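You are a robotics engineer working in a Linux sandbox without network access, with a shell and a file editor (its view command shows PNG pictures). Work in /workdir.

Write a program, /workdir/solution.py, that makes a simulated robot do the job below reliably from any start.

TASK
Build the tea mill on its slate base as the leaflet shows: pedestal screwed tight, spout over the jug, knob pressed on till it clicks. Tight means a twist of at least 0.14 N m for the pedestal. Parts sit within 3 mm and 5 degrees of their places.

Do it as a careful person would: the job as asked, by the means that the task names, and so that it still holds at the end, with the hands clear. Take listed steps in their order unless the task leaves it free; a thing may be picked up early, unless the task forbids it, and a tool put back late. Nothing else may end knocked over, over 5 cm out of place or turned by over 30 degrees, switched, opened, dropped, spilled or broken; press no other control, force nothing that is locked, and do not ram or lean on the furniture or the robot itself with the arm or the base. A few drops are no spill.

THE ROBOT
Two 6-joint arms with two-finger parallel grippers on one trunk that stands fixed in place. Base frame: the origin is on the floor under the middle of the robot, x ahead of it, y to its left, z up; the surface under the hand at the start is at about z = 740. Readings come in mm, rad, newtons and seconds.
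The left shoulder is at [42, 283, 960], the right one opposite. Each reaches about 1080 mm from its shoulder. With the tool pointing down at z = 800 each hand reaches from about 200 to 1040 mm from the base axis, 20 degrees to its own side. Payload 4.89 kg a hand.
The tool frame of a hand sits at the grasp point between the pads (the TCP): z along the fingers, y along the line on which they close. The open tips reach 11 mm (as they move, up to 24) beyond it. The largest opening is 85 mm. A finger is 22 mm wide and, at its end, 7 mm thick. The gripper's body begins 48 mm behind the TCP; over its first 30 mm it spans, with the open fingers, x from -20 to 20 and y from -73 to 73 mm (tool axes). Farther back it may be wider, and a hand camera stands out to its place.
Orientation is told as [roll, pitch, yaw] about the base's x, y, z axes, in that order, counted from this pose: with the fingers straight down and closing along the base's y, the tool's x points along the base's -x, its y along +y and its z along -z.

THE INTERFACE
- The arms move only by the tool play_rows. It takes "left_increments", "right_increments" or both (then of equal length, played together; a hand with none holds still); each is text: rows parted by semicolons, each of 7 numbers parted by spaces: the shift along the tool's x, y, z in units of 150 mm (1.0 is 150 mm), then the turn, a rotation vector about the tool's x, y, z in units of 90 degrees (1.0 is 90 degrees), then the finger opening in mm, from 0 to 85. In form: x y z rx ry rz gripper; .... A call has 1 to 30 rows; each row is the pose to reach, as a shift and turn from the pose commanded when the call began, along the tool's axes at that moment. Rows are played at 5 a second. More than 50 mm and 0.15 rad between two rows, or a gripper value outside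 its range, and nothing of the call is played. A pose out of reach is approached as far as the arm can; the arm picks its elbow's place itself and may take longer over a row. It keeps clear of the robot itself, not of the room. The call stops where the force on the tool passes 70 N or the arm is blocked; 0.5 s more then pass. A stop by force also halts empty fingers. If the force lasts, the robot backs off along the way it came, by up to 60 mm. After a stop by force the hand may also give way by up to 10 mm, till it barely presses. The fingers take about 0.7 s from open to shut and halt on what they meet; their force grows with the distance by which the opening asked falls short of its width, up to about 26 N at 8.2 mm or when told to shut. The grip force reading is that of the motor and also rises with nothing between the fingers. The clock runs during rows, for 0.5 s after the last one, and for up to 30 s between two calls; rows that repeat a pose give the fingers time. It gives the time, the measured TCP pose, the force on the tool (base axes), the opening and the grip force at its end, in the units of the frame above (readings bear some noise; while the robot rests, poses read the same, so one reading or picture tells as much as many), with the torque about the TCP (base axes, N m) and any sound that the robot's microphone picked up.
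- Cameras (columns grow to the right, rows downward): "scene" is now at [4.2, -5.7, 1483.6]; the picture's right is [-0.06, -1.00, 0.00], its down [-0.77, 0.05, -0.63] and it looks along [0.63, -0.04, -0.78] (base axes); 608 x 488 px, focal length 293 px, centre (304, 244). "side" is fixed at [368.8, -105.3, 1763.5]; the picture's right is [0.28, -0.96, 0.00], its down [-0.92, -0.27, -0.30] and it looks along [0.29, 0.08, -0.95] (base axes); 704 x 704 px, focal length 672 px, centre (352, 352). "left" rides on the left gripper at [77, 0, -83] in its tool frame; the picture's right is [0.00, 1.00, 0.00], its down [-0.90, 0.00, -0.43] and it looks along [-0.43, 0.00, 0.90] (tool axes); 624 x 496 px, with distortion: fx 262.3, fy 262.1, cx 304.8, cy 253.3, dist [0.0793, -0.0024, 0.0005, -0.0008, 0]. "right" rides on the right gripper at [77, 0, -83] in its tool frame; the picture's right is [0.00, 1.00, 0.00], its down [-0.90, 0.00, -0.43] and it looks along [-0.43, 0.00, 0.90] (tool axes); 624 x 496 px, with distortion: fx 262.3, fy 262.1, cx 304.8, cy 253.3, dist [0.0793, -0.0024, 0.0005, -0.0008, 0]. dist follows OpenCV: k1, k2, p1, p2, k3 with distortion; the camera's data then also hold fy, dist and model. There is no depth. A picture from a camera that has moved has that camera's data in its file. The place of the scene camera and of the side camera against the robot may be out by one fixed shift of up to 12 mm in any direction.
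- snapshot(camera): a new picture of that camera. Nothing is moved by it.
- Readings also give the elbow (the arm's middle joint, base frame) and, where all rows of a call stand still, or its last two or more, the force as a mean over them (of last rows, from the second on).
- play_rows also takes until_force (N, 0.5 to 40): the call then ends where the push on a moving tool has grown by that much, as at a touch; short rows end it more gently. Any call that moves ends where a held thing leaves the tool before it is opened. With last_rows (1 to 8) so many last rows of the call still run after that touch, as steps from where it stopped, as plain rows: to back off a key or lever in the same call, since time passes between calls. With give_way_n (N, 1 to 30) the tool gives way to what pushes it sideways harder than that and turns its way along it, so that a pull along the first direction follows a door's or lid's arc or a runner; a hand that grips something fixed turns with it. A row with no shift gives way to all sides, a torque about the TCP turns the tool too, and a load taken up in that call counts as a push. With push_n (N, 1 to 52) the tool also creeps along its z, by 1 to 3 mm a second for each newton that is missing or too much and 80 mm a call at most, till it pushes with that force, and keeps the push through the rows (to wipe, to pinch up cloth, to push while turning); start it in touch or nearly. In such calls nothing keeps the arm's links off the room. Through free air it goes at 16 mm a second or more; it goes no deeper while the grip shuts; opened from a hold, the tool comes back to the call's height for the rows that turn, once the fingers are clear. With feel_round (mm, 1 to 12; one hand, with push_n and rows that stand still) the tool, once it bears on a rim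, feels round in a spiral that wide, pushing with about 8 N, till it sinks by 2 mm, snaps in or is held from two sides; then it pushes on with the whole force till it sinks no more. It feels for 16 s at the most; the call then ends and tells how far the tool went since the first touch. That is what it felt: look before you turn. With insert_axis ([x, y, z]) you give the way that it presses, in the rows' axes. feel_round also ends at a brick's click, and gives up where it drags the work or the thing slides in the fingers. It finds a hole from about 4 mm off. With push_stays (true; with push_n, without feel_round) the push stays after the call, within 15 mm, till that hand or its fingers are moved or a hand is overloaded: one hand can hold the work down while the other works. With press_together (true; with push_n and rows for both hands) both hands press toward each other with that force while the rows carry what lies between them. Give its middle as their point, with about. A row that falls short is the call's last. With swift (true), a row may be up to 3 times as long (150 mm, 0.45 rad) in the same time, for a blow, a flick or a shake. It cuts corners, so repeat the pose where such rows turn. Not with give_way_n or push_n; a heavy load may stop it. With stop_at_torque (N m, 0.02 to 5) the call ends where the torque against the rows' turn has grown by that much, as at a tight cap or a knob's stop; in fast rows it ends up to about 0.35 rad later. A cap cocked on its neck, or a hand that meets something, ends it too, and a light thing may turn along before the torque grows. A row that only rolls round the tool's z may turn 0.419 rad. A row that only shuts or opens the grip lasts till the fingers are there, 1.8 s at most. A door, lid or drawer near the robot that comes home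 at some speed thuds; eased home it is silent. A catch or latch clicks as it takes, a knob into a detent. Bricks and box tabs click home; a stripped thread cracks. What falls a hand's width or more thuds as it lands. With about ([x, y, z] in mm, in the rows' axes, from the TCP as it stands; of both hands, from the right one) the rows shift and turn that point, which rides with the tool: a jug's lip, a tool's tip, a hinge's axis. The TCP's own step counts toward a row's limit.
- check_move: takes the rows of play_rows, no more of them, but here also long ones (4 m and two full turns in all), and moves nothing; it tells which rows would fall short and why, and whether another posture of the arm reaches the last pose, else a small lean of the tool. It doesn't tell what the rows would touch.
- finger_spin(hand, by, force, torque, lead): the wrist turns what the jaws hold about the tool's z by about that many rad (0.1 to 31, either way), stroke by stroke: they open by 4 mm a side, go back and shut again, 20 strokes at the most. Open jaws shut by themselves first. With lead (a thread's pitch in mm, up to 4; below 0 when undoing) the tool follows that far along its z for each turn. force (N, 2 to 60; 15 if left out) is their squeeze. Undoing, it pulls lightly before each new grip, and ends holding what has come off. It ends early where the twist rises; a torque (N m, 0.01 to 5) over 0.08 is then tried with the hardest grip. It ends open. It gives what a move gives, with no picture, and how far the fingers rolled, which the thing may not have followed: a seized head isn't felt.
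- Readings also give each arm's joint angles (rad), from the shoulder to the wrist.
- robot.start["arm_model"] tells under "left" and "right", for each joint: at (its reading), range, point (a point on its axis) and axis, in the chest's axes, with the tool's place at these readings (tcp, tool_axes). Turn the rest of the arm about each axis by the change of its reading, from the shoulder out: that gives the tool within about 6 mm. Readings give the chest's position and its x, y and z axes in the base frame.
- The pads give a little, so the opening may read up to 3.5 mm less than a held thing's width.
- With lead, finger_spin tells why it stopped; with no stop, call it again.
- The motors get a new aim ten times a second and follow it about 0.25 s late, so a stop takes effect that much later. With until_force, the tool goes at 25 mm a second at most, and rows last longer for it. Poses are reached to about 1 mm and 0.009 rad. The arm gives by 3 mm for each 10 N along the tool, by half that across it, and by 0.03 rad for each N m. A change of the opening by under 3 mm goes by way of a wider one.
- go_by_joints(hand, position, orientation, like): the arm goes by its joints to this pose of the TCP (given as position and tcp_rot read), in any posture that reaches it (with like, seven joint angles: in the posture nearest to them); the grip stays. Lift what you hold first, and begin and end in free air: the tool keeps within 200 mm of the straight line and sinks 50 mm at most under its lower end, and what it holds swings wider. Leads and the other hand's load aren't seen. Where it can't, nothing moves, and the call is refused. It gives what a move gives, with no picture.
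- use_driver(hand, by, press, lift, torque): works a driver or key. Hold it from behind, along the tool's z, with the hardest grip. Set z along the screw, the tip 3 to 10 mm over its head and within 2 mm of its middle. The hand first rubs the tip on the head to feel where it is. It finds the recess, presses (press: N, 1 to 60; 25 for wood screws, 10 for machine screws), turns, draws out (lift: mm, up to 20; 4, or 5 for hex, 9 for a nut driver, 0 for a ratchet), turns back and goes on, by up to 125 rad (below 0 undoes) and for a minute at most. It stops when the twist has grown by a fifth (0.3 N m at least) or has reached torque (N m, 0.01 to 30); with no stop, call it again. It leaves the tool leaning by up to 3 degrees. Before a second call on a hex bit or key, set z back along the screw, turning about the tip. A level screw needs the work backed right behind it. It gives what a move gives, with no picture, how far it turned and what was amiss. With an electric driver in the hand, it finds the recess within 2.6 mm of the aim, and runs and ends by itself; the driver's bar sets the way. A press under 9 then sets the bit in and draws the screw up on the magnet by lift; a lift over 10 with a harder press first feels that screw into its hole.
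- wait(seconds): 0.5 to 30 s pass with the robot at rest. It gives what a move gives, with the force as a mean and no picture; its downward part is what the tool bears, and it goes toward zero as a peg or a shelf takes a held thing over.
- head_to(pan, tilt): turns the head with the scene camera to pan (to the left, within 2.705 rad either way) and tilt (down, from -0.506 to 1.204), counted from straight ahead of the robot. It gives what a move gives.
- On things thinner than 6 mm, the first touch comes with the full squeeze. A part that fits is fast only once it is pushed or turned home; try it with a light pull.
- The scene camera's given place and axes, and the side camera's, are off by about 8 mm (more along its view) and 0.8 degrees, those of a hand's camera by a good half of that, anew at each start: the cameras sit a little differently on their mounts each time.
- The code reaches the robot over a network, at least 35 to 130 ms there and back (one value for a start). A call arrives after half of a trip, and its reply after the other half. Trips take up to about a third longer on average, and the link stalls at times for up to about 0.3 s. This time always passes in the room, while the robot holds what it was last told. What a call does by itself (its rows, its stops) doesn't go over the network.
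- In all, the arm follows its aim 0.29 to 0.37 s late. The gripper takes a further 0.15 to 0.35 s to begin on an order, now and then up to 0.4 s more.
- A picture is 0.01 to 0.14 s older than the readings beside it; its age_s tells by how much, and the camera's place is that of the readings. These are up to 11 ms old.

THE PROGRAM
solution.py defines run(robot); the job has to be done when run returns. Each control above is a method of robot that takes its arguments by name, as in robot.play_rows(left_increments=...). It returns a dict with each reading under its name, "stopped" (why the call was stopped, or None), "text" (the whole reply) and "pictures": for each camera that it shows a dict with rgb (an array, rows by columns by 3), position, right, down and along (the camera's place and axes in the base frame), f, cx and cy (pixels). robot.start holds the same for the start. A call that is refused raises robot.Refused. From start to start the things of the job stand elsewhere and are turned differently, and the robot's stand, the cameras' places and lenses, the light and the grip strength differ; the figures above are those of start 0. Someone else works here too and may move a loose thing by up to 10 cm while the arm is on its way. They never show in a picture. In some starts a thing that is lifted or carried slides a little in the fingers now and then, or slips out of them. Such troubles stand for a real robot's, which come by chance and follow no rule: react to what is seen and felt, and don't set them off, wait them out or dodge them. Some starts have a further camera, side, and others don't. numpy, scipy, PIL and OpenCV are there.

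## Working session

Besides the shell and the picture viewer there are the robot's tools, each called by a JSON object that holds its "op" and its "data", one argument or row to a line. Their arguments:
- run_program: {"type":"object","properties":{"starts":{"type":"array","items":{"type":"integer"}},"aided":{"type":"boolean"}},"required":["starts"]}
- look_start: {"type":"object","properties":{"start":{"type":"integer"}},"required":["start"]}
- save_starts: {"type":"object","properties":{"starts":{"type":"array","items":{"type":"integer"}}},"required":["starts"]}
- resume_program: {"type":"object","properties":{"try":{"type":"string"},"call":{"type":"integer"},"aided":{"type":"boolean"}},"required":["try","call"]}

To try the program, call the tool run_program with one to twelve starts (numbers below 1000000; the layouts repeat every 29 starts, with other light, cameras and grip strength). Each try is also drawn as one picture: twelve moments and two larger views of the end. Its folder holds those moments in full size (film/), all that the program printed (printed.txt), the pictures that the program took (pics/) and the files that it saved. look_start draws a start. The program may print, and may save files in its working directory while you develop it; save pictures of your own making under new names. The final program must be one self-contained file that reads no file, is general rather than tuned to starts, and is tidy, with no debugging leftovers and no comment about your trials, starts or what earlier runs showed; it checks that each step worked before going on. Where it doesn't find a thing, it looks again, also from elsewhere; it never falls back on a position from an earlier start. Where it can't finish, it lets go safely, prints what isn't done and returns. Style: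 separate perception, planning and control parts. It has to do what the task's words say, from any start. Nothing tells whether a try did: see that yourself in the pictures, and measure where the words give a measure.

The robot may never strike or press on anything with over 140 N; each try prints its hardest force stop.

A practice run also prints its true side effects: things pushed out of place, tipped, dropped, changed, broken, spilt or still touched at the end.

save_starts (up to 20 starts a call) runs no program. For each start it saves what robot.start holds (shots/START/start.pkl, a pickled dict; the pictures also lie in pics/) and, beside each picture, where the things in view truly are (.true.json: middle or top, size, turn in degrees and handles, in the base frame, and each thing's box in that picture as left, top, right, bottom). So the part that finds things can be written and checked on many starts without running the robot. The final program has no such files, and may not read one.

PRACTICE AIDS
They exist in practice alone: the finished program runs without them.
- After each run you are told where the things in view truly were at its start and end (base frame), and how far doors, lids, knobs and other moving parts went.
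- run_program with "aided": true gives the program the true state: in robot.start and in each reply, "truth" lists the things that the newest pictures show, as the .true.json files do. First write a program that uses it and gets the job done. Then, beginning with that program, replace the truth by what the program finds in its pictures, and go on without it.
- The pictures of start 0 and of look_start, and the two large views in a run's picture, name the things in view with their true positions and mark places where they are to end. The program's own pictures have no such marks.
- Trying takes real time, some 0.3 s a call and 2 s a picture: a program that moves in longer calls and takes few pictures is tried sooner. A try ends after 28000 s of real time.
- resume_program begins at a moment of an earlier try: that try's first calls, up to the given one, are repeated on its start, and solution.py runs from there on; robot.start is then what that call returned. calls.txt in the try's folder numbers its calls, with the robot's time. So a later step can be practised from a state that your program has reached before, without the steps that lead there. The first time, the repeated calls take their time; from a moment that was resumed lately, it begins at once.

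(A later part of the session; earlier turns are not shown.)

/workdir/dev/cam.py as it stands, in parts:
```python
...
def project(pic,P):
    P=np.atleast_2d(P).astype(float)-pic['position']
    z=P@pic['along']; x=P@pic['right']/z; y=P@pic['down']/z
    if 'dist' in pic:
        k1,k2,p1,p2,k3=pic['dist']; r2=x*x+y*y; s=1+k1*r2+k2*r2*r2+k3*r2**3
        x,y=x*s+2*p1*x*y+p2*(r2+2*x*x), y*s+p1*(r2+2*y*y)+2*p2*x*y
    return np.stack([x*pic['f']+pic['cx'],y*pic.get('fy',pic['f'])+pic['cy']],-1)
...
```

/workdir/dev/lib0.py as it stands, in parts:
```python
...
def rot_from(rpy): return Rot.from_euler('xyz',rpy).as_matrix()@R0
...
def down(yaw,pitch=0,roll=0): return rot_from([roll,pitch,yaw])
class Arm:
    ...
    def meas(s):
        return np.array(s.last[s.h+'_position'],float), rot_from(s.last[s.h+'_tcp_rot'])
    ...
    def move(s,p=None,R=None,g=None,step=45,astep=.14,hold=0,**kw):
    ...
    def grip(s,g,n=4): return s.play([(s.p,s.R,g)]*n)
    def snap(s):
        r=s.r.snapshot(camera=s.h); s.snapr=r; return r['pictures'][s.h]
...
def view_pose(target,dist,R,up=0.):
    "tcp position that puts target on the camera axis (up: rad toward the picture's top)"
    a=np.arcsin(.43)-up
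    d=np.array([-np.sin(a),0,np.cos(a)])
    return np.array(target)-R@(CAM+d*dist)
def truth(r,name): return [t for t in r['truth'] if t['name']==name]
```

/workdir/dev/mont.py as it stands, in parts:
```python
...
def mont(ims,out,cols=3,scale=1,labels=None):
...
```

View /workdir/tmp/a.png

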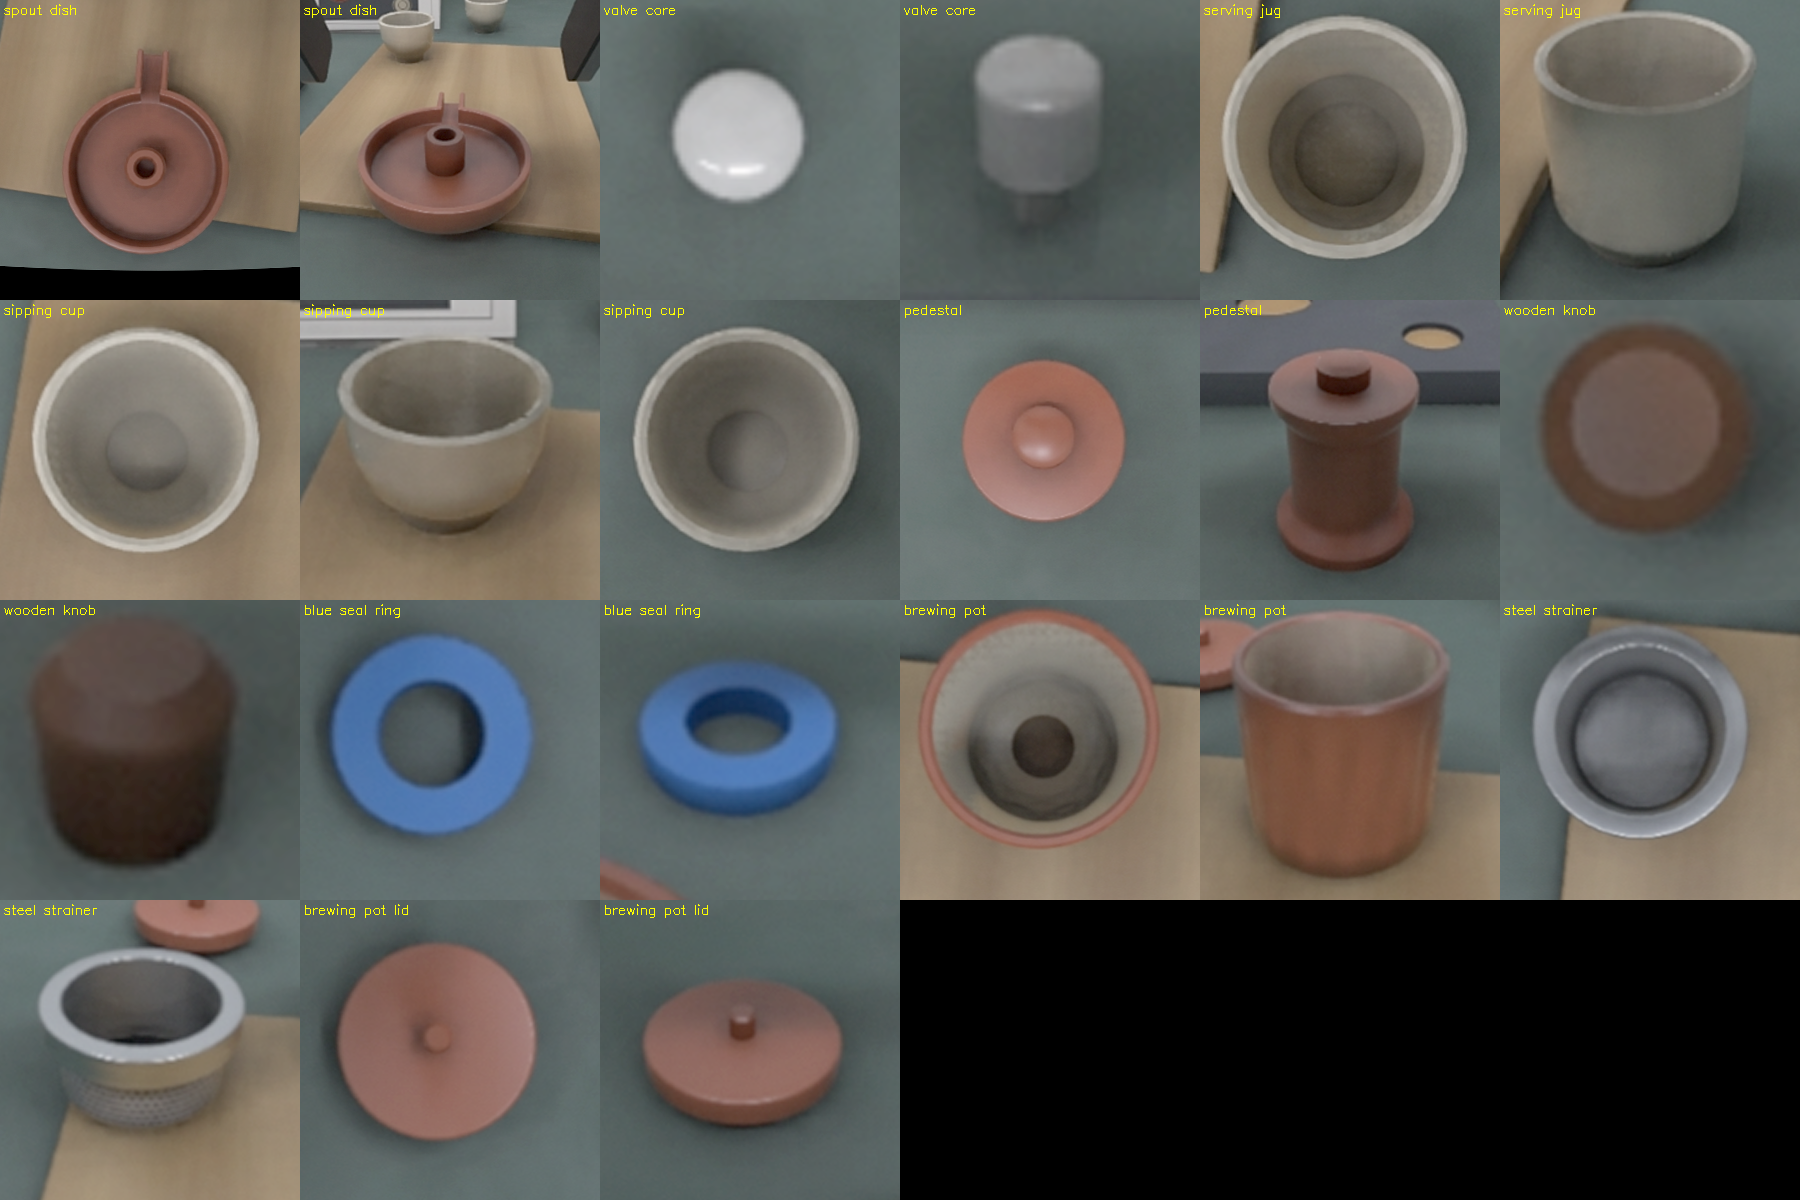

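```bash
cd /workdir; cat > dev/v.py <<'EOF'
import numpy as np,pickle,sys
sys.path.insert(0,'dev'); from lib0 import *
np.set_printoptions(precision=4,suppress=True,linewidth=200)
log=pickle.load(open('runs/005_start0/log.pkl','rb'))
for n,h,pic,p,rpy in log[6:36:2]:
    R=rot_from(rpy); C=np.stack([pic['right'],pic['down'],pic['along']],1)
    print(h,R.T@(pic['position']-p),Rot.from_matrix(R.T@C).as_rotvec(),pic['age_s'])
for s in range(12):
    st=pickle.load(open(f'shots/{s}/start.pkl','rb'))
    for h in ('left','right'):
        pic=st['pictures'][h];R=rot_from(st[h+'_tcp_rot']);p=st[h+'_position']; C=np.stack([pic['right'],pic['down'],pic['along']],1)
        print(s,h,R.T@(pic['position']-p),Rot.from_matrix(R.T@C).as_rotvec(),pic['f'],pic['fy'],pic['cx'],pic['cy'],pic['dist'],pic['rgb'].shape)
EOF
python3 dev/v.py
cat > dev/e3.py <<'EOF'
def run(robot):
    np.set_printoptions(precision=4,suppress=True,linewidth=200)
    L=Arm(robot,'left'); Rr=Arm(robot,'right')
    log=[]
    def shot(A,name,p,R):
        A.move(p,R,hold=1); pic=A.snap()
        log.append((name,A.h,pic,A.last[A.h+'_position'],A.last[A.h+'_tcp_rot'],A.last[A.h+'_joint angles']))
    L.move([450,450,1050])
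    Rr.move([600,-30,900],down(0))
    print('small steps')
    for ax in (0,1,2):
        for d in (0.3,0.3,0.3,0.3,1,1,-.3,-.3,-.3,-.3,-1,-1,0):
            v=np.zeros(3); v[ax]=d
            r=Rr.move(Rr.p+v); print(ax,d,Rr.p,r['right_position'],r['right_tcp_rot'],r['right_wrist_force'])
    c=np.array([585,-30,760.])
    for A in (Rr,L):
        for yaw in (0,0.8,1.6,2.4,-0.8,-1.6,-2.4):
            for pitch,dist in ((0.2,170),(-0.2,240)):
                if abs(yaw)>2 and pitch<0: continue
                R=down(yaw,pitch); p=view_pose(c,dist,R,up=.25); p[2]=max(p[2],850)
                shot(A,'cal',p,R)
            if yaw==2.4: A.move(R=down(0))
        A.move(R=down(0))
        for g in (70,55,40,25,10,0):
            r=A.grip(g,1); print(g,r[A.h+'_finger_gap'],r[A.h+'_gripper_force'],r['clock']); pic=A.snap(); log.append(('gap',A.h,pic,r[A.h+'_position'],r[A.h+'_tcp_rot'],r[A.h+'_finger_gap']))
        if A is L:
            for g in (0,20,40,58,85):
                A.move([430,150,790],down(0),g=g,hold=4)
                r=A.move([430,150,740],until_force=3,step=4); print('touch',g,r['left_finger_gap'],r['left_position'],r['left_wrist_force'],r['stopped'])
                r=A.move(A.p-[0,0,1]); print('   ',r['left_position'],r['left_wrist_force'])
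                r=A.move(A.p-[0,0,1]); print('   ',r['left_position'],r['left_wrist_force'])
                A.move([430,150,790])
        A.move([A.p[0],A.p[1],1000],g=85); A.move([450,450 if A is L else -450,1050],down(0))
    pickle.dump(log,open('log.pkl','wb'))
EOF
cat dev/lib0.py dev/e3.py > solution.py
```

```text
right [ 76.217    0.9183 -83.1572] [-0.3478 -0.3494  1.5421] 0.033
right [ 76.2126   0.9304 -83.1922] [-0.3461 -0.3492  1.5427] 0.035
right [ 76.194    0.3063 -83.225 ] [-0.3483 -0.3476  1.5422] 0.036
right [ 76.0635   0.6138 -83.5104] [-0.3472 -0.3484  1.5434] 0.038
right [ 76.1607   0.8466 -83.6447] [-0.3467 -0.35    1.5431] 0.048
right [ 76.4525   0.8142 -83.6751] [-0.3471 -0.3508  1.5429] 0.031
right [ 76.4698   0.7674 -83.6994] [-0.3476 -0.3494  1.5423] 0.039
right [ 76.3557   0.432  -83.544 ] [-0.3468 -0.3487  1.543 ] 0.027
right [ 76.4066   0.4827 -83.4581] [-0.3488 -0.349   1.5415] 0.05
right [ 76.697    0.4471 -84.1025] [-0.3498 -0.3482  1.5424] 0.045
right [ 76.1001  -0.2173 -83.6006] [-0.3483 -0.3485  1.5424] 0.029
left [ 76.8003   1.3182 -83.1028] [-0.3485 -0.3505  1.5428] 0.026
left [ 75.9664  -0.1    -83.1482] [-0.3489 -0.3497  1.5432] 0.05
left [ 75.433   -0.1268 -83.551 ] [-0.3477 -0.3494  1.5435] 0.044
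left [ 76.9888   1.5188 -83.3831] [-0.3479 -0.3497  1.5424] 0.043
0 left [ 75.4996   0.251  -83.3   ] [-0.3478 -0.3498  1.5436] 262.3 262.1 304.8 253.3 [ 0.0793 -0.0024  0.0005 -0.0008  0.    ] (496, 624, 3)
0 right [ 76.3   0.5 -83.7] [-0.348  -0.3489  1.5418] 262.3 262.1 304.8 253.3 [ 0.0793 -0.0024  0.0005 -0.0008  0.    ] (496, 624, 3)
1 left [ 78.2   0.2 -83. ] [-0.3485 -0.3494  1.5419] 262.3 262.1 304.8 253.3 [ 0.0793 -0.0024  0.0005 -0.0008  0.    ] (496, 624, 3)
1 right [ 77.   -0.4 -83.7] [-0.3484 -0.3489  1.5421] 262.3 262.1 304.8 253.3 [ 0.0793 -0.0024  0.0005 -0.0008  0.    ] (496, 624, 3)
2 left [ 76.3   1.2 -83.1] [-0.3491 -0.3489  1.5418] 262.3 262.1 304.8 253.3 [ 0.0793 -0.0024  0.0005 -0.0008  0.    ] (496, 624, 3)
2 right [ 76.9   0.6 -83.7] [-0.3493 -0.3486  1.5416] 262.3 262.1 304.8 253.3 [ 0.0793 -0.0024  0.0005 -0.0008  0.    ] (496, 624, 3)
3 left [ 76.2018  -0.8476 -83.1   ] [-0.3475 -0.3495  1.5437] 262.3 262.1 304.8 253.3 [ 0.0793 -0.0024  0.0005 -0.0008  0.    ] (496, 624, 3)
3 right [ 76.5   0.  -83.5] [-0.3478 -0.3486  1.542 ] 262.3 262.1 304.8 253.3 [ 0.0793 -0.0024  0.0005 -0.0008  0.    ] (496, 624, 3)
4 left [ 77.1  -1.2 -83.5] [-0.3486 -0.35    1.5423] 262.3 262.1 304.8 253.3 [ 0.0793 -0.0024  0.0005 -0.0008  0.    ] (496, 624, 3)
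4 right [ 76.3  -0.1 -83.3] [-0.3484 -0.3505  1.5424] 262.3 262.1 304.8 253.3 [ 0.0793 -0.0024  0.0005 -0.0008  0.    ] (496, 624, 3)
5 left [ 77.4   1.4 -83.3] [-0.3485 -0.3507  1.5417] 262.3 262.1 304.8 253.3 [ 0.0793 -0.0024  0.0005 -0.0008  0.    ] (496, 624, 3)
5 right [ 77.5   0.1 -83.6] [-0.3487 -0.3503  1.5419] 262.3 262.1 304.8 253.3 [ 0.0793 -0.0024  0.0005 -0.0008  0.    ] (496, 624, 3)
6 left [ 78.   -0.5 -83.4] [-0.351  -0.3479  1.5429] 262.3 262.1 304.8 253.3 [ 0.0793 -0.0024  0.0005 -0.0008  0.    ] (496, 624, 3)
6 right [ 77.2  -0.5 -83.3] [-0.3511 -0.3479  1.543 ] 262.3 262.1 304.8 253.3 [ 0.0793 -0.0024  0.0005 -0.0008  0.    ] (496, 624, 3)
7 left [ 78.   -0.7 -83.3] [-0.3476 -0.3488  1.5414] 262.3 262.1 304.8 253.3 [ 0.0793 -0.0024  0.0005 -0.0008  0.    ] (496, 624, 3)
7 right [ 76.5  -0.6 -83.3] [-0.3485 -0.3489  1.5412] 262.3 262.1 304.8 253.3 [ 0.0793 -0.0024  0.0005 -0.0008  0.    ] (496, 624, 3)
8 left [ 77.5   1.1 -83.1] [-0.3481 -0.3493  1.544 ] 262.3 262.1 304.8 253.3 [ 0.0793 -0.0024  0.0005 -0.0008  0.    ] (496, 624, 3)
8 right [ 77.2   0.  -83.7] [-0.3485 -0.349   1.544 ] 262.3 262.1 304.8 253.3 [ 0.0793 -0.0024  0.0005 -0.0008  0.    ] (496, 624, 3)
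9 left [ 77.4008   0.3452 -83.    ] [-0.3494 -0.3482  1.5415] 262.3 262.1 304.8 253.3 [ 0.0793 -0.0024  0.0005 -0.0008  0.    ] (496, 624, 3)
9 right [ 77.3  -0.1 -83.6] [-0.3495 -0.3483  1.5425] 262.3 262.1 304.8 253.3 [ 0.0793 -0.0024  0.0005 -0.0008  0.    ] (496, 624, 3)
10 left [ 76.9  -1.8 -83.3] [-0.3477 -0.3492  1.5417] 262.3 262.1 304.8 253.3 [ 0.0793 -0.0024  0.0005 -0.0008  0.    ] (496, 624, 3)
10 right [ 76.2  -0.2 -83.7] [-0.3477 -0.349   1.5416] 262.3 262.1 304.8 253.3 [ 0.0793 -0.0024  0.0005 -0.0008  0.    ] (496, 624, 3)
11 left [ 75.5168   0.2    -83.2756] [-0.347  -0.3495  1.5437] 262.3 262.1 304.8 253.3 [ 0.0793 -0.0024  0.0005 -0.0008  0.    ] (496, 624, 3)
11 right [ 77.    0.6 -83.5] [-0.3477 -0.3499  1.5441] 262.3 262.1 304.8 253.3 [ 0.0793 -0.0024  0.0005 -0.0008  0.    ] (496, 624, 3)
```

{"op": "run_program", "data": {
  "starts": [0],
  "aided": true
}}

```text
start 0: the program ran to its end; ended at 170 s after 146 calls; force stops 0; side effects: none; picture: runs/006_start0/film.png
truly, at the start (base frame, mm): slate base middle [585.0, -30.0, 756.0], turned -90.0 degrees; spout dish middle [534.0, -283.0, 763.0], turned -4.0 degrees; blue seal ring middle [789.0, 223.0, 744.0], turned 165.0 degrees; valve core middle [694.0, -16.0, 753.0], turned 131.0 degrees; brewing pot middle [676.0, 245.0, 777.0], turned 140.0 degrees; steel strainer middle [671.0, 338.0, 763.0], turned -105.0 degrees; brewing pot lid middle [788.0, 314.0, 751.0], turned -179.0 degrees; serving jug middle [525.0, -409.0, 768.0], turned 1.0 degrees; sipping cup middle [697.0, -246.0, 766.0], turned 170.0 degrees; sipping cup middle [808.0, -328.0, 758.0], turned -99.0 degrees; pedestal middle [437.0, -74.0, 772.0], turned 149.0 degrees; wooden knob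 middle [723.0, -110.0, 750.0], turned 10.0 degrees; mill parts board middle [585.0, 272.0, 750.0], turned -95.0 degrees; mill ware board middle [620.0, -291.0, 744.0], turned -98.0 degrees; tea mill leaflet middle [890.0, -62.0, 873.0], turned -89.0 degrees
truly, at the end (base frame, mm): slate base middle [574.0, 19.0, 756.0], turned -92.0 degrees; spout dish middle [534.0, -283.0, 763.0], turned -4.0 degrees; blue seal ring middle [789.0, 223.0, 744.0], turned 165.0 degrees; valve core middle [694.0, -16.0, 753.0], turned 131.0 degrees; brewing pot middle [676.0, 245.0, 777.0], turned 140.0 degrees; steel strainer middle [671.0, 338.0, 763.0], turned -105.0 degrees; brewing pot lid middle [788.0, 314.0, 751.0], turned -179.0 degrees; serving jug middle [525.0, -409.0, 768.0], turned 1.0 degrees; sipping cup middle [697.0, -246.0, 766.0], turned 170.0 degrees; sipping cup middle [808.0, -328.0, 758.0], turned -99.0 degrees; pedestal middle [437.0, -74.0, 772.0], turned 149.0 degrees; wooden knob middle [723.0, -110.0, 750.0], turned 10.0 degrees; mill parts board middle [585.0, 272.0, 750.0], turned -95.0 degrees; mill ware board middle [620.0, -291.0, 744.0], turned -98.0 degrees; folded blue work t-shirt middle [489.0, -764.0, 769.0], turned -89.0 degrees; folded blue work t-shirt middle [506.0, -759.0, 749.0], turned -91.0 degrees
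10 9.9 0.0 81.5
0 0.3 20.1 82.9
70 70.5 0.0 122.7
55 55.2 0.1 124.2
40 40.1 0.1 125.5
25 25.4 0.0 127.0
10 10.2 0.1 128.4
0 0.0 19.9 129.8
STOP left stopped in row 9 (left hand): the force on the tool changed by as much as was asked; the commanded pose now lies on the row's line, as far along as the tool got
touch 0 0.0 [430.1, 150.0, 764.0] [-0.5, -0.2, 0.0] stopped in row 9 (left hand): the force on the tool changed by as much as was asked; the commanded pose now lies on the row's line, as far along as the tool got
    [430.1, 150.1, 764.0] [-0.4, -0.2, 3.7]
    [430.1, 150.0, 763.9] [-1.1, 0.4, 6.2]
STOP left stopped in row 9 (left hand): the force on the tool changed by as much as was asked; the commanded pose now lies on the row's line, as far along as the tool got
touch 20 20.1 [430.2, 149.9, 763.9] [-0.4, 0.4, 1.2] stopped in row 9 (left hand): the force on the tool changed by as much as was asked; the commanded pose now lies on the row's line, as far along as the tool got
    [430.2, 149.8, 763.9] [0.0, 0.6, 2.6]
    [430.2, 149.8, 763.9] [-0.4, -0.1, 5.4]
STOP left stopped in row 9 (left hand): the force on the tool changed by as much as was asked; the commanded pose now lies on the row's line, as far along as the tool got
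touch 40 40.4 [429.6, 150.0, 762.5] [-0.2, -0.3, 0.3] stopped in row 9 (left hand): the force on the tool changed by as much as was asked; the commanded pose now lies on the row's line, as far along as the tool got
    [430.2, 149.8, 762.4] [-1.8, 1.5, 3.0]
    [430.2, 149.8, 762.4] [-1.5, 0.5, 5.6]
STOP left stopped in row 10 (left hand): the force on the tool changed by as much as was asked; the commanded pose now lies on the row's line, as far along as the tool got
touch 58 58.1 [431.0, 149.9, 759.4] [-0.2, -0.2, 0.5] stopped in row 10 (left hand): the force on the tool changed by as much as was asked; the commanded pose now lies on the row's line, as far along as the tool got
    [431.0, 149.9, 759.4] [0.3, 0.5, 2.1]
    [430.9, 149.8, 759.4] [1.9, -0.1, 4.4]
STOP left stopped in row 12 (left hand): the force on the tool changed by as much as was asked; the commanded pose now lies on the row's line, as far along as the tool got
touch 85 85.2 [429.2, 149.5, 750.9] [0.1, -0.1, 0.0] stopped in row 12 (left hand): the force on the tool changed by as much as was asked; the commanded pose now lies on the row's line, as far along as the tool got
    [429.2, 149.4, 750.8] [-0.1, 0.7, 3.2]
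    [429.2, 149.4, 750.8] [-0.8, -0.6, 2.5]
```

```bash
cd /workdir; cat runs/006_start0/printed.txt | cut -c1-170 | head -70
```

```text
small steps
0 0.3 [600.3 -30.  900. ] [600.6, -31.2, 899.5] [0.0, 0.0, 0.0] [0.4, -0.3, -0.7]
0 0.3 [600.6 -30.  900. ] [601.9, -30.2, 899.6] [0.0, 0.0, 0.0] [-0.4, -0.7, 0.3]
0 0.3 [600.9 -30.  900. ] [601.8, -30.3, 899.5] [0.0, 0.0, 0.0] [0.6, -0.4, -0.7]
0 0.3 [601.2 -30.  900. ] [601.8, -30.3, 899.5] [0.0, 0.0, 0.0] [-0.6, 0.5, 0.0]
0 1 [602.2 -30.  900. ] [602.6, -30.3, 900.7] [0.0, 0.0, 0.0] [0.6, 0.5, 0.9]
0 1 [603.2 -30.  900. ] [603.7, -30.5, 899.6] [0.0, 0.0, 0.0] [0.5, -0.2, -0.4]
0 -0.3 [602.9 -30.  900. ] [603.7, -30.5, 899.7] [0.0, 0.0, 0.0] [0.2, -0.6, 0.2]
0 -0.3 [602.6 -30.  900. ] [602.6, -30.4, 899.4] [0.0, 0.0, 0.0] [0.2, -1.3, -0.4]
0 -0.3 [602.3 -30.  900. ] [601.6, -30.3, 899.4] [0.0, 0.0, 0.0] [0.1, 0.0, -0.6]
0 -0.3 [602. -30. 900.] [601.6, -30.2, 899.5] [0.0, 0.0, 0.0] [0.5, 0.2, -0.6]
0 -1 [601. -30. 900.] [600.7, -30.2, 899.6] [0.0, 0.0, 0.0] [0.8, 1.0, -0.6]
0 -1 [600. -30. 900.] [599.8, -30.2, 899.6] [0.0, 0.0, 0.0] [-0.7, -0.2, 0.1]
0 0 [600. -30. 900.] [599.8, -30.2, 899.7] [0.0, 0.0, 0.0] [0.8, -0.2, 0.2]
1 0.3 [600.  -29.7 900. ] [599.6, -30.1, 900.5] [0.0, 0.0, 0.0] [0.0, -0.2, 0.3]
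1 0.3 [600.  -29.4 900. ] [599.6, -30.1, 900.5] [0.0, 0.0, 0.0] [0.2, 0.5, -0.5]
1 0.3 [600.  -29.1 900. ] [599.6, -30.0, 899.5] [0.0, 0.0, 0.0] [0.4, -0.1, 0.7]
1 0.3 [600.  -28.8 900. ] [599.6, -29.1, 899.6] [0.0, 0.0, 0.0] [-0.1, 0.4, 0.9]
1 1 [600.  -27.8 900. ] [599.8, -28.0, 899.7] [0.0, 0.0, 0.0] [0.8, -0.5, 0.5]
1 1 [600.  -26.8 900. ] [599.7, -27.0, 899.7] [0.0, 0.0, 0.0] [0.0, 0.8, -0.4]
1 -0.3 [600.  -27.1 900. ] [599.7, -27.0, 899.6] [0.0, 0.0, 0.0] [-0.2, -0.4, -1.1]
1 -0.3 [600.  -27.4 900. ] [599.7, -28.1, 899.3] [0.0, 0.0, 0.0] [-0.8, 0.3, -0.1]
1 -0.3 [600.  -27.7 900. ] [599.7, -28.0, 899.3] [0.0, 0.0, 0.0] [0.1, -0.4, -0.2]
1 -0.3 [600. -28. 900.] [599.7, -28.0, 899.3] [0.0, 0.0, 0.0] [-0.1, 0.6, -0.6]
1 -1 [600. -29. 900.] [599.6, -29.1, 899.5] [0.0, 0.0, 0.0] [-0.5, -0.7, 0.0]
1 -1 [600. -30. 900.] [599.7, -30.3, 899.7] [0.0, 0.0, 0.0] [0.4, -0.1, -0.2]
1 0 [600. -30. 900.] [599.7, -30.3, 899.8] [0.0, 0.0, 0.0] [-0.3, -0.7, 0.1]
2 0.3 [600.  -30.  900.3] [599.7, -30.2, 900.6] [0.0, 0.0, 0.0] [0.4, -0.1, 0.3]
2 0.3 [600.  -30.  900.6] [599.7, -30.2, 900.6] [0.0, 0.0, 0.0] [0.1, 0.5, 0.1]
2 0.3 [600.  -30.  900.9] [599.7, -30.2, 900.6] [0.0, 0.0, 0.0] [0.2, -0.6, 0.0]
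2 0.3 [600.  -30.  901.2] [599.7, -30.2, 900.6] [0.0, 0.0, 0.0] [0.3, 0.1, -0.4]
2 1 [600.  -30.  902.2] [599.8, -30.3, 901.7] [0.0, 0.0, 0.0] [0.3, 0.2, 0.1]
2 1 [600.  -30.  903.2] [599.5, -30.2, 902.7] [0.0, 0.0, 0.0] [-0.7, -0.4, -0.3]
2 -0.3 [600.  -30.  902.9] [599.5, -30.2, 902.7] [0.0, 0.0, 0.0] [0.1, -0.3, 0.8]
2 -0.3 [600.  -30.  902.6] [599.5, -30.2, 902.7] [0.0, 0.0, 0.0] [-0.3, 0.2, 0.4]
2 -0.3 [600.  -30.  902.3] [599.5, -30.2, 902.7] [0.0, 0.0, 0.0] [-0.4, -0.8, 0.3]
2 -0.3 [600. -30. 902.] [599.5, -30.2, 902.7] [0.0, 0.0, 0.0] [0.6, -0.2, -0.1]
2 -1 [600. -30. 901.] [599.6, -30.3, 901.7] [0.0, 0.0, 0.0] [0.2, -0.4, 0.4]
2 -1 [600. -30. 900.] [599.5, -30.3, 900.5] [0.0, 0.0, 0.0] [-0.5, 1.1, 0.2]
2 0 [600. -30. 900.] [599.5, -30.3, 900.5] [0.0, 0.0, 0.0] [-0.8, 0.1, 0.1]
70 70.1 0.0 75.8
55 55.3 0.1 77.2
40 39.9 0.0 78.7
25 25.1 0.1 80.1
10 9.9 0.0 81.5
0 0.3 20.1 82.9
70 70.5 0.0 122.7
55 55.2 0.1 124.2
40 40.1 0.1 125.5
25 25.4 0.0 127.0
10 10.2 0.1 128.4
0 0.0 19.9 129.8
STOP left stopped in row 9 (left hand): the force on the tool changed by as much as was asked; the commanded pose now lies on the row's line, as far along as the tool got
touch 0 0.0 [430.1, 150.0, 764.0] [-0.5, -0.2, 0.0] stopped in row 9 (left hand): the force on the tool changed by as much as was asked; the commanded pose now lies on th
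    [430.1, 150.1, 764.0] [-0.4, -0.2, 3.7]
    [430.1, 150.0, 763.9] [-1.1, 0.4, 6.2]
STOP left stopped in row 9 (left hand): the force on the tool changed by as much as was asked; the commanded pose now lies on the row's line, as far along as the tool got
touch 20 20.1 [430.2, 149.9, 763.9] [-0.4, 0.4, 1.2] stopped in row 9 (left hand): the force on the tool changed by as much as was asked; the commanded pose now lies on t
    [430.2, 149.8, 763.9] [0.0, 0.6, 2.6]
    [430.2, 149.8, 763.9] [-0.4, -0.1, 5.4]
STOP left stopped in row 9 (left hand): the force on the tool changed by as much as was asked; the commanded pose now lies on the row's line, as far along as the tool got
touch 40 40.4 [429.6, 150.0, 762.5] [-0.2, -0.3, 0.3] stopped in row 9 (left hand): the force on the tool changed by as much as was asked; the commanded pose now lies on 
    [430.2, 149.8, 762.4] [-1.8, 1.5, 3.0]
    [430.2, 149.8, 762.4] [-1.5, 0.5, 5.6]
STOP left stopped in row 10 (left hand): the force on the tool changed by as much as was asked; the commanded pose now lies on the row's line, as far along as the tool go
touch 58 58.1 [431.0, 149.9, 759.4] [-0.2, -0.2, 0.5] stopped in row 10 (left hand): the force on the tool changed by as much as was asked; the commanded pose now lies on
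    [431.0, 149.9, 759.4] [0.3, 0.5, 2.1]
    [430.9, 149.8, 759.4] [1.9, -0.1, 4.4]
STOP left stopped in row 12 (left hand): the force on the tool changed by as much as was asked; the commanded pose now lies on the row's line, as far along as the tool go
touch 85 85.2 [429.2, 149.5, 750.9] [0.1, -0.1, 0.0] stopped in row 12 (left hand): the force on the tool changed by as much as was asked; the commanded pose now lies on 
```

```bash
cd /workdir; cat > dev/cal0.py <<'EOF'
import numpy as np,pickle,sys,cv2
sys.path.insert(0,'dev'); from lib0 import *; from cam import *; from mont import mont
from scipy.optimize import least_squares
from scipy.ndimage import map_coordinates, gaussian_filter1d
np.set_printoptions(precision=3,suppress=True,linewidth=200)
log=pickle.load(open('runs/006_start0/log.pkl','rb'))
def ortho(pic,z,x0,x1,y0,y1,res=1.):
    X,Y=np.meshgrid(np.arange(x1,x0,-res),np.arange(y1,y0,-res),indexing='ij')
    P=np.stack([X,Y,X*0+z],-1).reshape(-1,3)
    q=project(pic,P).reshape(*X.shape,2).astype(np.float32)
    return cv2.remap(pic['rgb'][...,::-1].copy(),q[...,0],q[...,1],cv2.INTER_LINEAR)
if __name__=='__main__':
    ims=[gam(ortho(l[2],760,480,690,-180,170,1.2)) for l in log if l[0]=='cal']
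    mont(ims,'tmp/a.png',6,1,list(range(len(ims))))
EOF
python3 dev/cal0.py
```

```text
(no output)
```

View /workdir/tmp/a.png

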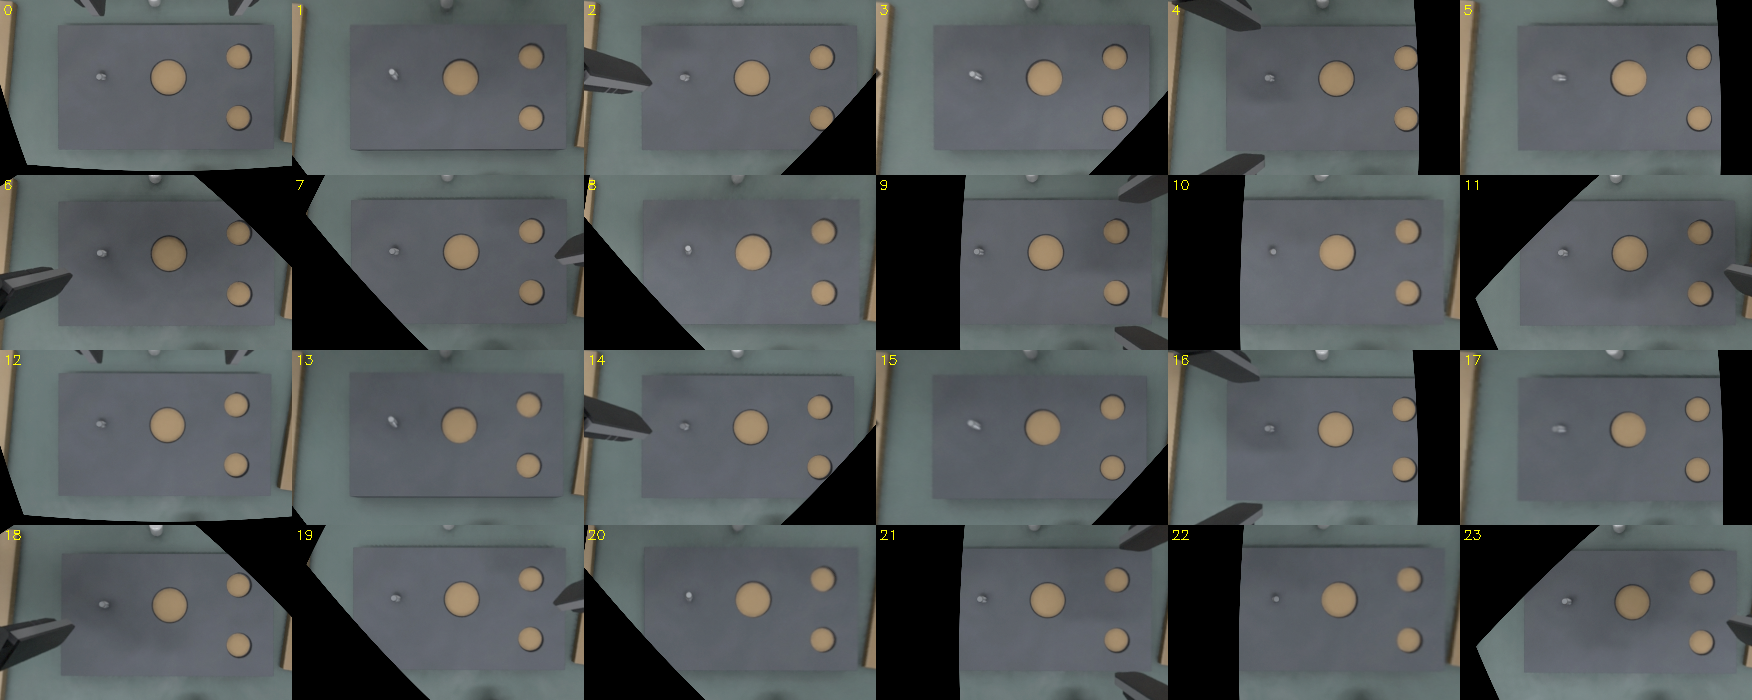

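```bash
cd /workdir; cat > dev/cal1.py <<'EOF'
from cal0 import *
def rays(pic,q):
    K=np.array([[pic['f'],0,pic['cx']],[0,pic['fy'],pic['cy']],[0,0,1]])
    u=cv2.undistortPointsIter(q.reshape(-1,1,2).astype(float),K,np.array(pic['dist']),None,None,(3,30,1e-9)).reshape(-1,2)
    return np.c_[u,np.ones(len(u))]
def edges(img,q,n,L=5,sign=0):
    t=np.arange(-L-2,L+2.01,.25)
    S=q[:,None]+n[:,None]*t[None,:,None]
    v=np.stack([map_coordinates(img[...,c],[S[...,1],S[...,0]],order=1,mode='nearest') for c in range(3)],-1)
    d=gaussian_filter1d(v,3,axis=1,order=1)*4
    m=np.linalg.norm(d,axis=-1) if sign==0 else sign*(d[...,0])
    m[:,:8]=0;m[:,-8:]=0
    k=m.argmax(1); i=np.arange(len(q)); k=np.clip(k,1,len(t)-2)
    a,b,c=m[i,k-1],m[i,k],m[i,k+1]
    off=t[k]+.25*.5*(a-c)/(a-2*b+c-1e-9)
    return q+n*off[:,None],b
C0=np.array([[597,-32],[622,-116],[548,-116.]]); R0_=[20,14,14]
obs=[]
for l in log:
    if l[0]!='cal': continue
    pic=l[2]; img=pic['rgb'].astype(np.float32); o=[]
    for k in range(3):
        a=np.linspace(0,2*np.pi,60,endpoint=False); u=np.c_[np.cos(a),np.sin(a),0*a]
        c=np.r_[C0[k],758]; q=project(pic,c+u*R0_[k]); n=project(pic,c+u*(R0_[k]+1))-q; n/=np.linalg.norm(n,axis=1)[:,None]
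        if q.min()<12 or q[:,0].max()>612 or q[:,1].max()>484: continue
        for it in range(3):
            e,s=edges(img,q,n,9 if it==0 else 3,-1)
            (ex,ey),(A,B),an=cv2.fitEllipse(e.astype(np.float32)); an=np.radians(an); M=np.array([[np.cos(an),-np.sin(an)],[np.sin(an),np.cos(an)]])
            q=[ex,ey]+(u[:,:2]*[A/2,B/2])@M.T; n=(u[:,:2]/[A,B])@M.T; n/=np.linalg.norm(n,axis=1)[:,None]
        if s.min()<4: continue
        o.append((k,e))
    obs.append((l,o))
def pose(l,m,mode):
    pic=l[2]; C=np.stack([pic['right'],pic['down'],pic['along']],1); p=pic['position']
    if mode=='tcp':
        R=rot_from(l[4]); p=l[3]+R@np.array([76.8,0,-83.4])
    if mode=='tcp2':
        R=rot_from(l[4]); p=l[3]+R@np.array([76.8,0,-83.4]); C=R@Rot.from_rotvec([-.3483,-.349,1.5425]).as_matrix()
    return p+C@m[:3], C@Rot.from_rotvec(m[3:6]).as_matrix()
for mode in ('cam','tcp','tcp2'):
  for hands in (['right'],['left'],['right','left']):
   for intr in (0,1):
    def res(x,split=False):
        out=[]
        for l,o in obs:
            if l[1] not in hands: continue
            m=x[:6] if l[1]=='right' else x[6:12]
            p,C=pose(l,m,mode); pic=dict(l[2])
            if intr: pic['f']+=x[22]; pic['fy']+=x[22]; pic['dist']=pic['dist']+np.r_[x[23],0,0,0,0]; pic['cx']+=x[24]; pic['cy']+=x[25]
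            rr=[]
            for k,e in o:
                d=rays(pic,e)@C.T; c=x[12+2*k:14+2*k]; r=x[18+min(k,1)]
                dd=[np.linalg.norm((p+d*((z-p[2])/d[:,2])[:,None])[:,:2]-c,axis=1)-r for z in (x[20],x[20]-x[21])]
                rr.append(np.maximum(*dd))
            out.append(np.concatenate(rr))
        if split: return out
        return np.concatenate(out+[x[:12]*1e-3,x[22:]*1e-3])
    x0=np.r_[np.zeros(12),C0.ravel(),20,14,760,3,0,0,0,0]
    s=least_squares(res,x0,loss='soft_l1',f_scale=.3,x_scale=np.r_[[1,1,1,.005,.005,.005]*2,[1]*11,.01,1,1]); x=s.x
    print(mode,hands,intr,'rms %.3f'%np.std(res(x)),x[:6] if 'right' in hands else '',x[6:12] if 'left' in hands else '','\n    ',x[12:])
EOF
cd /workdir; PYTHONPATH=dev python3 dev/cal1.py
```

```text
Traceback (most recent call last):
  File "/workdir/dev/cal1.py", line 1, in <module>
    from cal0 import *
  File "/workdir/dev/cal0.py", line 1, in <module>
    import numpy as np,pickle,sys,cv2
ModuleNotFoundError: No module named 'cv2'
```

```bash
cd /workdir; python3 dev/cal1.py
```

```text
cam ['right'] 0 rms 0.196 [-1.015  0.339  0.484  0.007 -0.001  0.011]  
     [ 597.172  -32.425  621.415 -117.531  547.51  -116.972   20.824   14.21   756.855    0.83     0.       0.       0.       0.   ]
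cam ['right'] 1 rms 0.193 [-1.099  0.077 -0.765  0.004 -0.001  0.008]  
     [ 597.115  -32.365  621.51  -116.933  548.001 -116.626   20.712   14.141  757.19     0.869    2.537    0.003   -0.381    0.558]
cam ['left'] 0 rms 0.157  [-1.928 -1.057 -2.434  0.005 -0.004  0.002] 
     [ 598.217  -33.077  622.675 -117.997  548.873 -117.571   20.76    14.169  756.597    0.443    0.       0.       0.       0.   ]
cam ['left'] 1 rms 0.154  [-2.003 -1.25  -3.383  0.003 -0.004 -0.   ] 
     [ 598.188  -33.032  622.792 -117.63   549.22  -117.399   20.694   14.13   756.858    0.471    1.681    0.001   -0.358    0.371]
cam ['right', 'left'] 0 rms 0.353 [-1.224  0.303 -0.031  0.006  0.001  0.006] [-1.635 -1.127 -2.043  0.005 -0.007  0.009] 
     [ 597.682  -32.762  621.927 -117.827  548.096 -117.208   20.807   14.197  756.877    0.74     0.       0.       0.       0.   ]
cam ['right', 'left'] 1 rms 0.352 [-1.258  0.131 -1.102  0.005  0.001  0.005] [-1.662 -1.3   -3.123  0.004 -0.007  0.007] 
     [ 597.635  -32.726  621.918 -117.364  548.417 -116.881   20.725   14.134  757.094    0.782    2.135    0.005   -0.282    0.169]
tcp ['right'] 0 rms 0.190 [-1.557  0.215  0.363  0.007  0.003  0.003]  
     [ 597.038  -32.896  622.127 -118.119  547.944 -118.166   20.896   14.249  755.986    0.807    0.       0.       0.       0.   ]
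tcp ['right'] 1 rms 0.180 [-1.787  0.552 -0.928  0.013  0.003 -0.002]  
     [ 597.212  -32.863  623.013 -119.026  547.924 -119.415   21.176   14.413  756.022    0.823   -1.26     0.005   -0.734   -2.12 ]
tcp ['left'] 0 rms 0.176  [-2.386 -0.919 -2.635  0.006 -0.001 -0.002] 
     [ 597.038  -32.91   621.944 -117.946  547.938 -117.882   20.82    14.205  756.411    0.481    0.       0.       0.       0.   ]
tcp ['left'] 1 rms 0.170  [-2.544 -0.744 -3.887  0.01  -0.002 -0.005] 
     [ 597.112  -32.882  622.401 -118.221  548.068 -118.392   20.942   14.261  756.485    0.52     0.323    0.008   -0.615   -1.28 ]
tcp ['right', 'left'] 0 rms 0.186 [-1.559 -0.023  0.323  0.006  0.003  0.003] [-2.399 -0.651 -2.574  0.007 -0.001 -0.002] 
     [ 597.04   -32.901  622.045 -118.028  547.951 -118.025   20.859   14.227  756.191    0.651    0.       0.       0.       0.   ]
tcp ['right', 'left'] 1 rms 0.179 [-1.74   0.219 -0.957  0.011  0.003 -0.   ] [-2.592 -0.415 -3.879  0.012 -0.002 -0.006] 
     [ 597.162  -32.872  622.708 -118.617  548.002 -118.9     21.057   14.337  756.257    0.675   -0.441    0.006   -0.679   -1.657]
tcp2 ['right'] 0 rms 0.199 [-1.046  0.228  0.178  0.006 -0.002  0.016]  
     [ 597.034  -32.866  620.876 -118.118  546.962 -117.216   20.823   14.184  756.825    0.722    0.       0.       0.       0.   ]
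tcp2 ['right'] 1 rms 0.187 [-1.333  0.647 -0.574  0.013 -0.003  0.011]  
     [ 597.185  -32.831  621.658 -118.874  546.96  -118.263   21.073   14.319  756.684    0.754   -1.421    0.008   -0.971   -2.069]
tcp2 ['left'] 0 rms 0.167  [-2.182 -0.176 -4.11   0.007 -0.003  0.003] 
     [ 597.215  -32.972  621.826 -118.62   547.418 -118.192   20.949   14.292  756.772    0.533    0.       0.       0.       0.   ]
tcp2 ['left'] 1 rms 0.158  [-2.343 -0.18  -5.473  0.009 -0.004 -0.   ] 
     [ 597.183  -32.91   621.972 -118.101  547.89  -117.92    20.892   14.223  756.945    0.617    2.344    0.012   -0.692   -0.436]
tcp2 ['right', 'left'] 0 rms 0.192 [-1.09   0.333 -0.635  0.005 -0.001  0.012] [-2.091 -0.332 -3.221  0.007 -0.004  0.007] 
     [ 597.126  -32.929  621.293 -118.376  547.147 -117.669   20.883   14.237  756.803    0.631    0.       0.       0.       0.   ]
tcp2 ['right', 'left'] 1 rms 0.184 [-1.303  0.506 -1.768  0.009 -0.001  0.009] [-2.317 -0.157 -4.377  0.012 -0.005  0.003] 
     [ 597.171  -32.877  621.733 -118.391  547.44  -117.973   20.955   14.254  756.853    0.685    0.775    0.01    -0.786   -1.098]
```

```bash
cd /workdir; cat > dev/e4.py <<'EOF'
def ext(g): return np.interp(g,[0,20,40,58,70,85],[24,23.9,22.4,19.4,16.2,10.8])
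G={'pedestal':(42,42,0),'spout dish':(19,14,0),'serving jug':(56,36,np.pi/2),'sipping cup':(50,24,0),'blue seal ring':(40,2,np.pi/2),'valve core':(16,13,0),'brewing pot':(58,35,np.pi/2),'steel strainer':(58,22,np.pi/2),'brewing pot lid':(58,5,np.pi/2),'wooden knob':(20,5,0)}
def run(robot):
    np.set_printoptions(precision=4,suppress=True,linewidth=200)
    L=Arm(robot,'left'); Rr=Arm(robot,'right')
    log=[]
    def shot(A,B,name):
        pic=A.snap(); r=robot.wait(seconds=.5)
        log.append((name,A.h,pic,r[A.h+'_position'],r[A.h+'_tcp_rot'],r[B.h+'_position'],r[B.h+'_tcp_rot'],r[B.h+'_finger_gap']))
    for A,B,s in ((Rr,L,-1),(L,Rr,1)):
        A.move([560,s*300,1020],down(0)); B.move([560,-s*300,1020],down(0))
        Ro=down(0,0,s*np.pi/2)
        B.move([600,-s*300,1000],Ro)
        for name,(w,tip,yaw) in G.items():
            t=truth(robot.snapshot(camera='scene'),name)
            if not t: print('no',name); continue
            t=t[0]; c=np.array(t['centre'])
            if (c[1]>100)!=(A is L): continue
            z=t['foot_top_z'][0]+tip+ext(w)
            A.move([c[0],c[1],900],down(yaw if s<0 else -yaw),g=min(85,w+20)); A.move([c[0],c[1],z+20]); A.move(A.p+(A.p-A.meas()[0])*[1,1,0]-[0,0,20],step=10)
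            p0,R=A.p,A.R; shot(A,A,name+' before')
            r=A.grip(0,1); print(name,'gap',r[A.h+'_finger_gap'],r[A.h+'_gripper_force'],r[A.h+'_wrist_force'],r[A.h+'_position'])
            A.move(A.p+[0,0,120]); 
            hold=np.array([560,s*20,1000.]); A.move(hold,down(0),hold=3); print('  weight',A.last[A.h+'_wrist_force'],A.last[A.h+'_finger_gap']); shot(A,A,name+' own')
            cen=hold-[0,0,z-c[2]]
            B.move(cen+[72,-s*62,0],Ro,hold=1); shot(B,A,name+' side')
            B.move(cen+[72,-s*200,0])
            A.move(hold,down(np.pi/2*-s),hold=1)
            B.move(cen+[72,-s*110,0],Ro,hold=1); shot(B,A,name+' side2')
            B.move(cen+[72,-s*200,0])
            A.move(hold,down(0)); A.move(hold,down(0,0,-s*np.pi/2),hold=1)
            bot=hold+[0,-s*(z-t['foot_top_z'][0]),0]
            B.move(bot+[76,-s*30,0],hold=1); shot(B,A,name+' below')
            B.move(bot+[10,-s*40,0],hold=1); shot(B,A,name+' below2')
            B.move([600,-s*300,1000]); A.move(hold,down(0))
            A.move(p0+[0,0,120],R); A.move(p0+[0,0,10]); A.move(p0,step=5); A.grip(min(85,w+16),1); A.move(p0+[0,0,130])
    pickle.dump(log,open('log.pkl','wb'))
EOF
cat dev/lib0.py dev/e4.py > solution.py
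```

```text
(no output)
```

{"op": "run_program", "data": {
  "starts": [0],
  "aided": true
}}

```text
start 0: the program ran to its end; ended at 604 s after 400 calls; force stops 0; side effects: none; picture: runs/007_start0/film.png
truly, at the start (base frame, mm): slate base middle [585.0, -30.0, 756.0], turned -90.0 degrees; spout dish middle [534.0, -283.0, 763.0], turned -4.0 degrees; blue seal ring middle [789.0, 223.0, 744.0], turned 165.0 degrees; valve core middle [694.0, -16.0, 753.0], turned 131.0 degrees; brewing pot middle [676.0, 245.0, 777.0], turned 140.0 degrees; steel strainer middle [671.0, 338.0, 763.0], turned -105.0 degrees; brewing pot lid middle [788.0, 314.0, 751.0], turned -179.0 degrees; serving jug middle [525.0, -409.0, 768.0], turned 1.0 degrees; sipping cup middle [697.0, -246.0, 766.0], turned 170.0 degrees; sipping cup middle [808.0, -328.0, 758.0], turned -99.0 degrees; pedestal middle [437.0, -74.0, 772.0], turned 149.0 degrees; wooden knob middle [723.0, -110.0, 750.0], turned 10.0 degrees; mill parts board middle [585.0, 272.0, 750.0], turned -95.0 degrees; mill ware board middle [620.0, -291.0, 744.0], turned -98.0 degrees; tea mill leaflet middle [890.0, -62.0, 873.0], turned -89.0 degrees
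truly, at the end (base frame, mm): slate base middle [585.0, -30.0, 756.0], turned -90.0 degrees; spout dish middle [616.0, -259.0, 763.0], turned -30.0 degrees; blue seal ring middle [789.0, 223.0, 744.0], turned 165.0 degrees; valve core middle [694.0, -16.0, 753.0], turned 131.0 degrees; brewing pot middle [697.0, 244.0, 777.0], turned 138.0 degrees; steel strainer middle [675.0, 338.0, 763.0], turned -105.0 degrees; brewing pot lid middle [787.0, 314.0, 751.0], turned -179.0 degrees; serving jug middle [579.0, -450.0, 768.0], turned 69.0 degrees; sipping cup middle [702.0, -245.0, 766.0], turned 170.0 degrees; sipping cup middle [808.0, -328.0, 758.0], turned -99.0 degrees; pedestal middle [433.0, 146.0, 762.0], turned 174.0 degrees; wooden knob middle [723.0, -110.0, 750.0], turned 10.0 degrees; tea mill leaflet middle [901.0, -90.0, 873.0], turned -91.0 degrees; mill ware board middle [627.0, -290.0, 744.0], turned -99.0 degrees; mill parts board middle [589.0, 271.0, 750.0], turned -95.0 degrees
pedestal gap 43.7 25.5 [0.4, 0.3, 0.4] [436.6, -74.5, 803.5]
  weight [0.2, 0.0, -1.3] 43.7
STOP right stopped in row 3 (right hand): the arm was blocked (forearm on something outside); the commanded pose is now the measured one
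spout dish gap 0.2 21.0 [-0.5, -1.1, -0.6] [474.9, -40.2, 884.5]
  weight [0.9, 1.0, -0.2] 0.2
STOP right stopped in row 11 (right hand): the arm was blocked; the commanded pose is now the measured one
STOP right stopped in row 2 (right hand): the arm was blocked (forearm on something outside); the commanded pose is now the measured one
STOP right stopped in row 4 (right hand): the arm was blocked (forearm on something outside); the commanded pose is now the measured one
STOP right stopped in row 7 (right hand): the arm was blocked; the commanded pose is now the measured one
serving jug gap 0.0 21.5 [0.7, 0.7, 0.8] [559.7, -394.2, 900.0]
  weight [0.1, 0.2, -0.3] 0.0
sipping cup gap 0.0 20.6 [0.7, -0.5, -0.7] [673.0, -215.1, 998.3]
  weight [0.0, 0.1, -0.2] 0.0
valve core gap 0.0 21.4 [-0.3, -0.3, -0.1] [574.7, 36.8, 1049.2]
  weight [-0.5, 0.1, -0.3] 0.0
wooden knob gap 0.3 20.7 [0.5, -0.1, 0.6] [630.7, -24.2, 989.6]
  weight [0.1, -0.1, -0.5] 0.3
STOP right stopped in row 10 (right hand): the arm was blocked (forearm on something outside); the commanded pose is now the measured one
pedestal gap 0.1 21.1 [-0.5, 2.5, 17.4] [436.5, 191.4, 832.7]
  weight [0.4, -0.3, 0.2] 0.1
blue seal ring gap 0.1 19.5 [0.5, -0.2, -0.1] [787.9, 224.7, 785.7]
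  weight [-0.3, -0.2, 0.1] 0.1
brewing pot gap 0.0 21.3 [-2.9, -0.2, 12.9] [675.9, 245.1, 829.7]
  weight [0.1, 0.3, -0.9] 0.0
steel strainer gap 0.0 19.9 [-0.1, 0.0, 0.7] [673.0, 337.2, 811.4]
  weight [-0.2, -0.3, 0.6] 0.0
brewing pot lid gap 0.1 16.5 [0.1, -0.8, 1.3] [786.8, 313.7, 785.6]
STOP left stopped in row 2 (left hand): the held thing left the tool; the commanded pose is now the measured one
  weight [-0.1, -0.1, -0.3] 0.1
```

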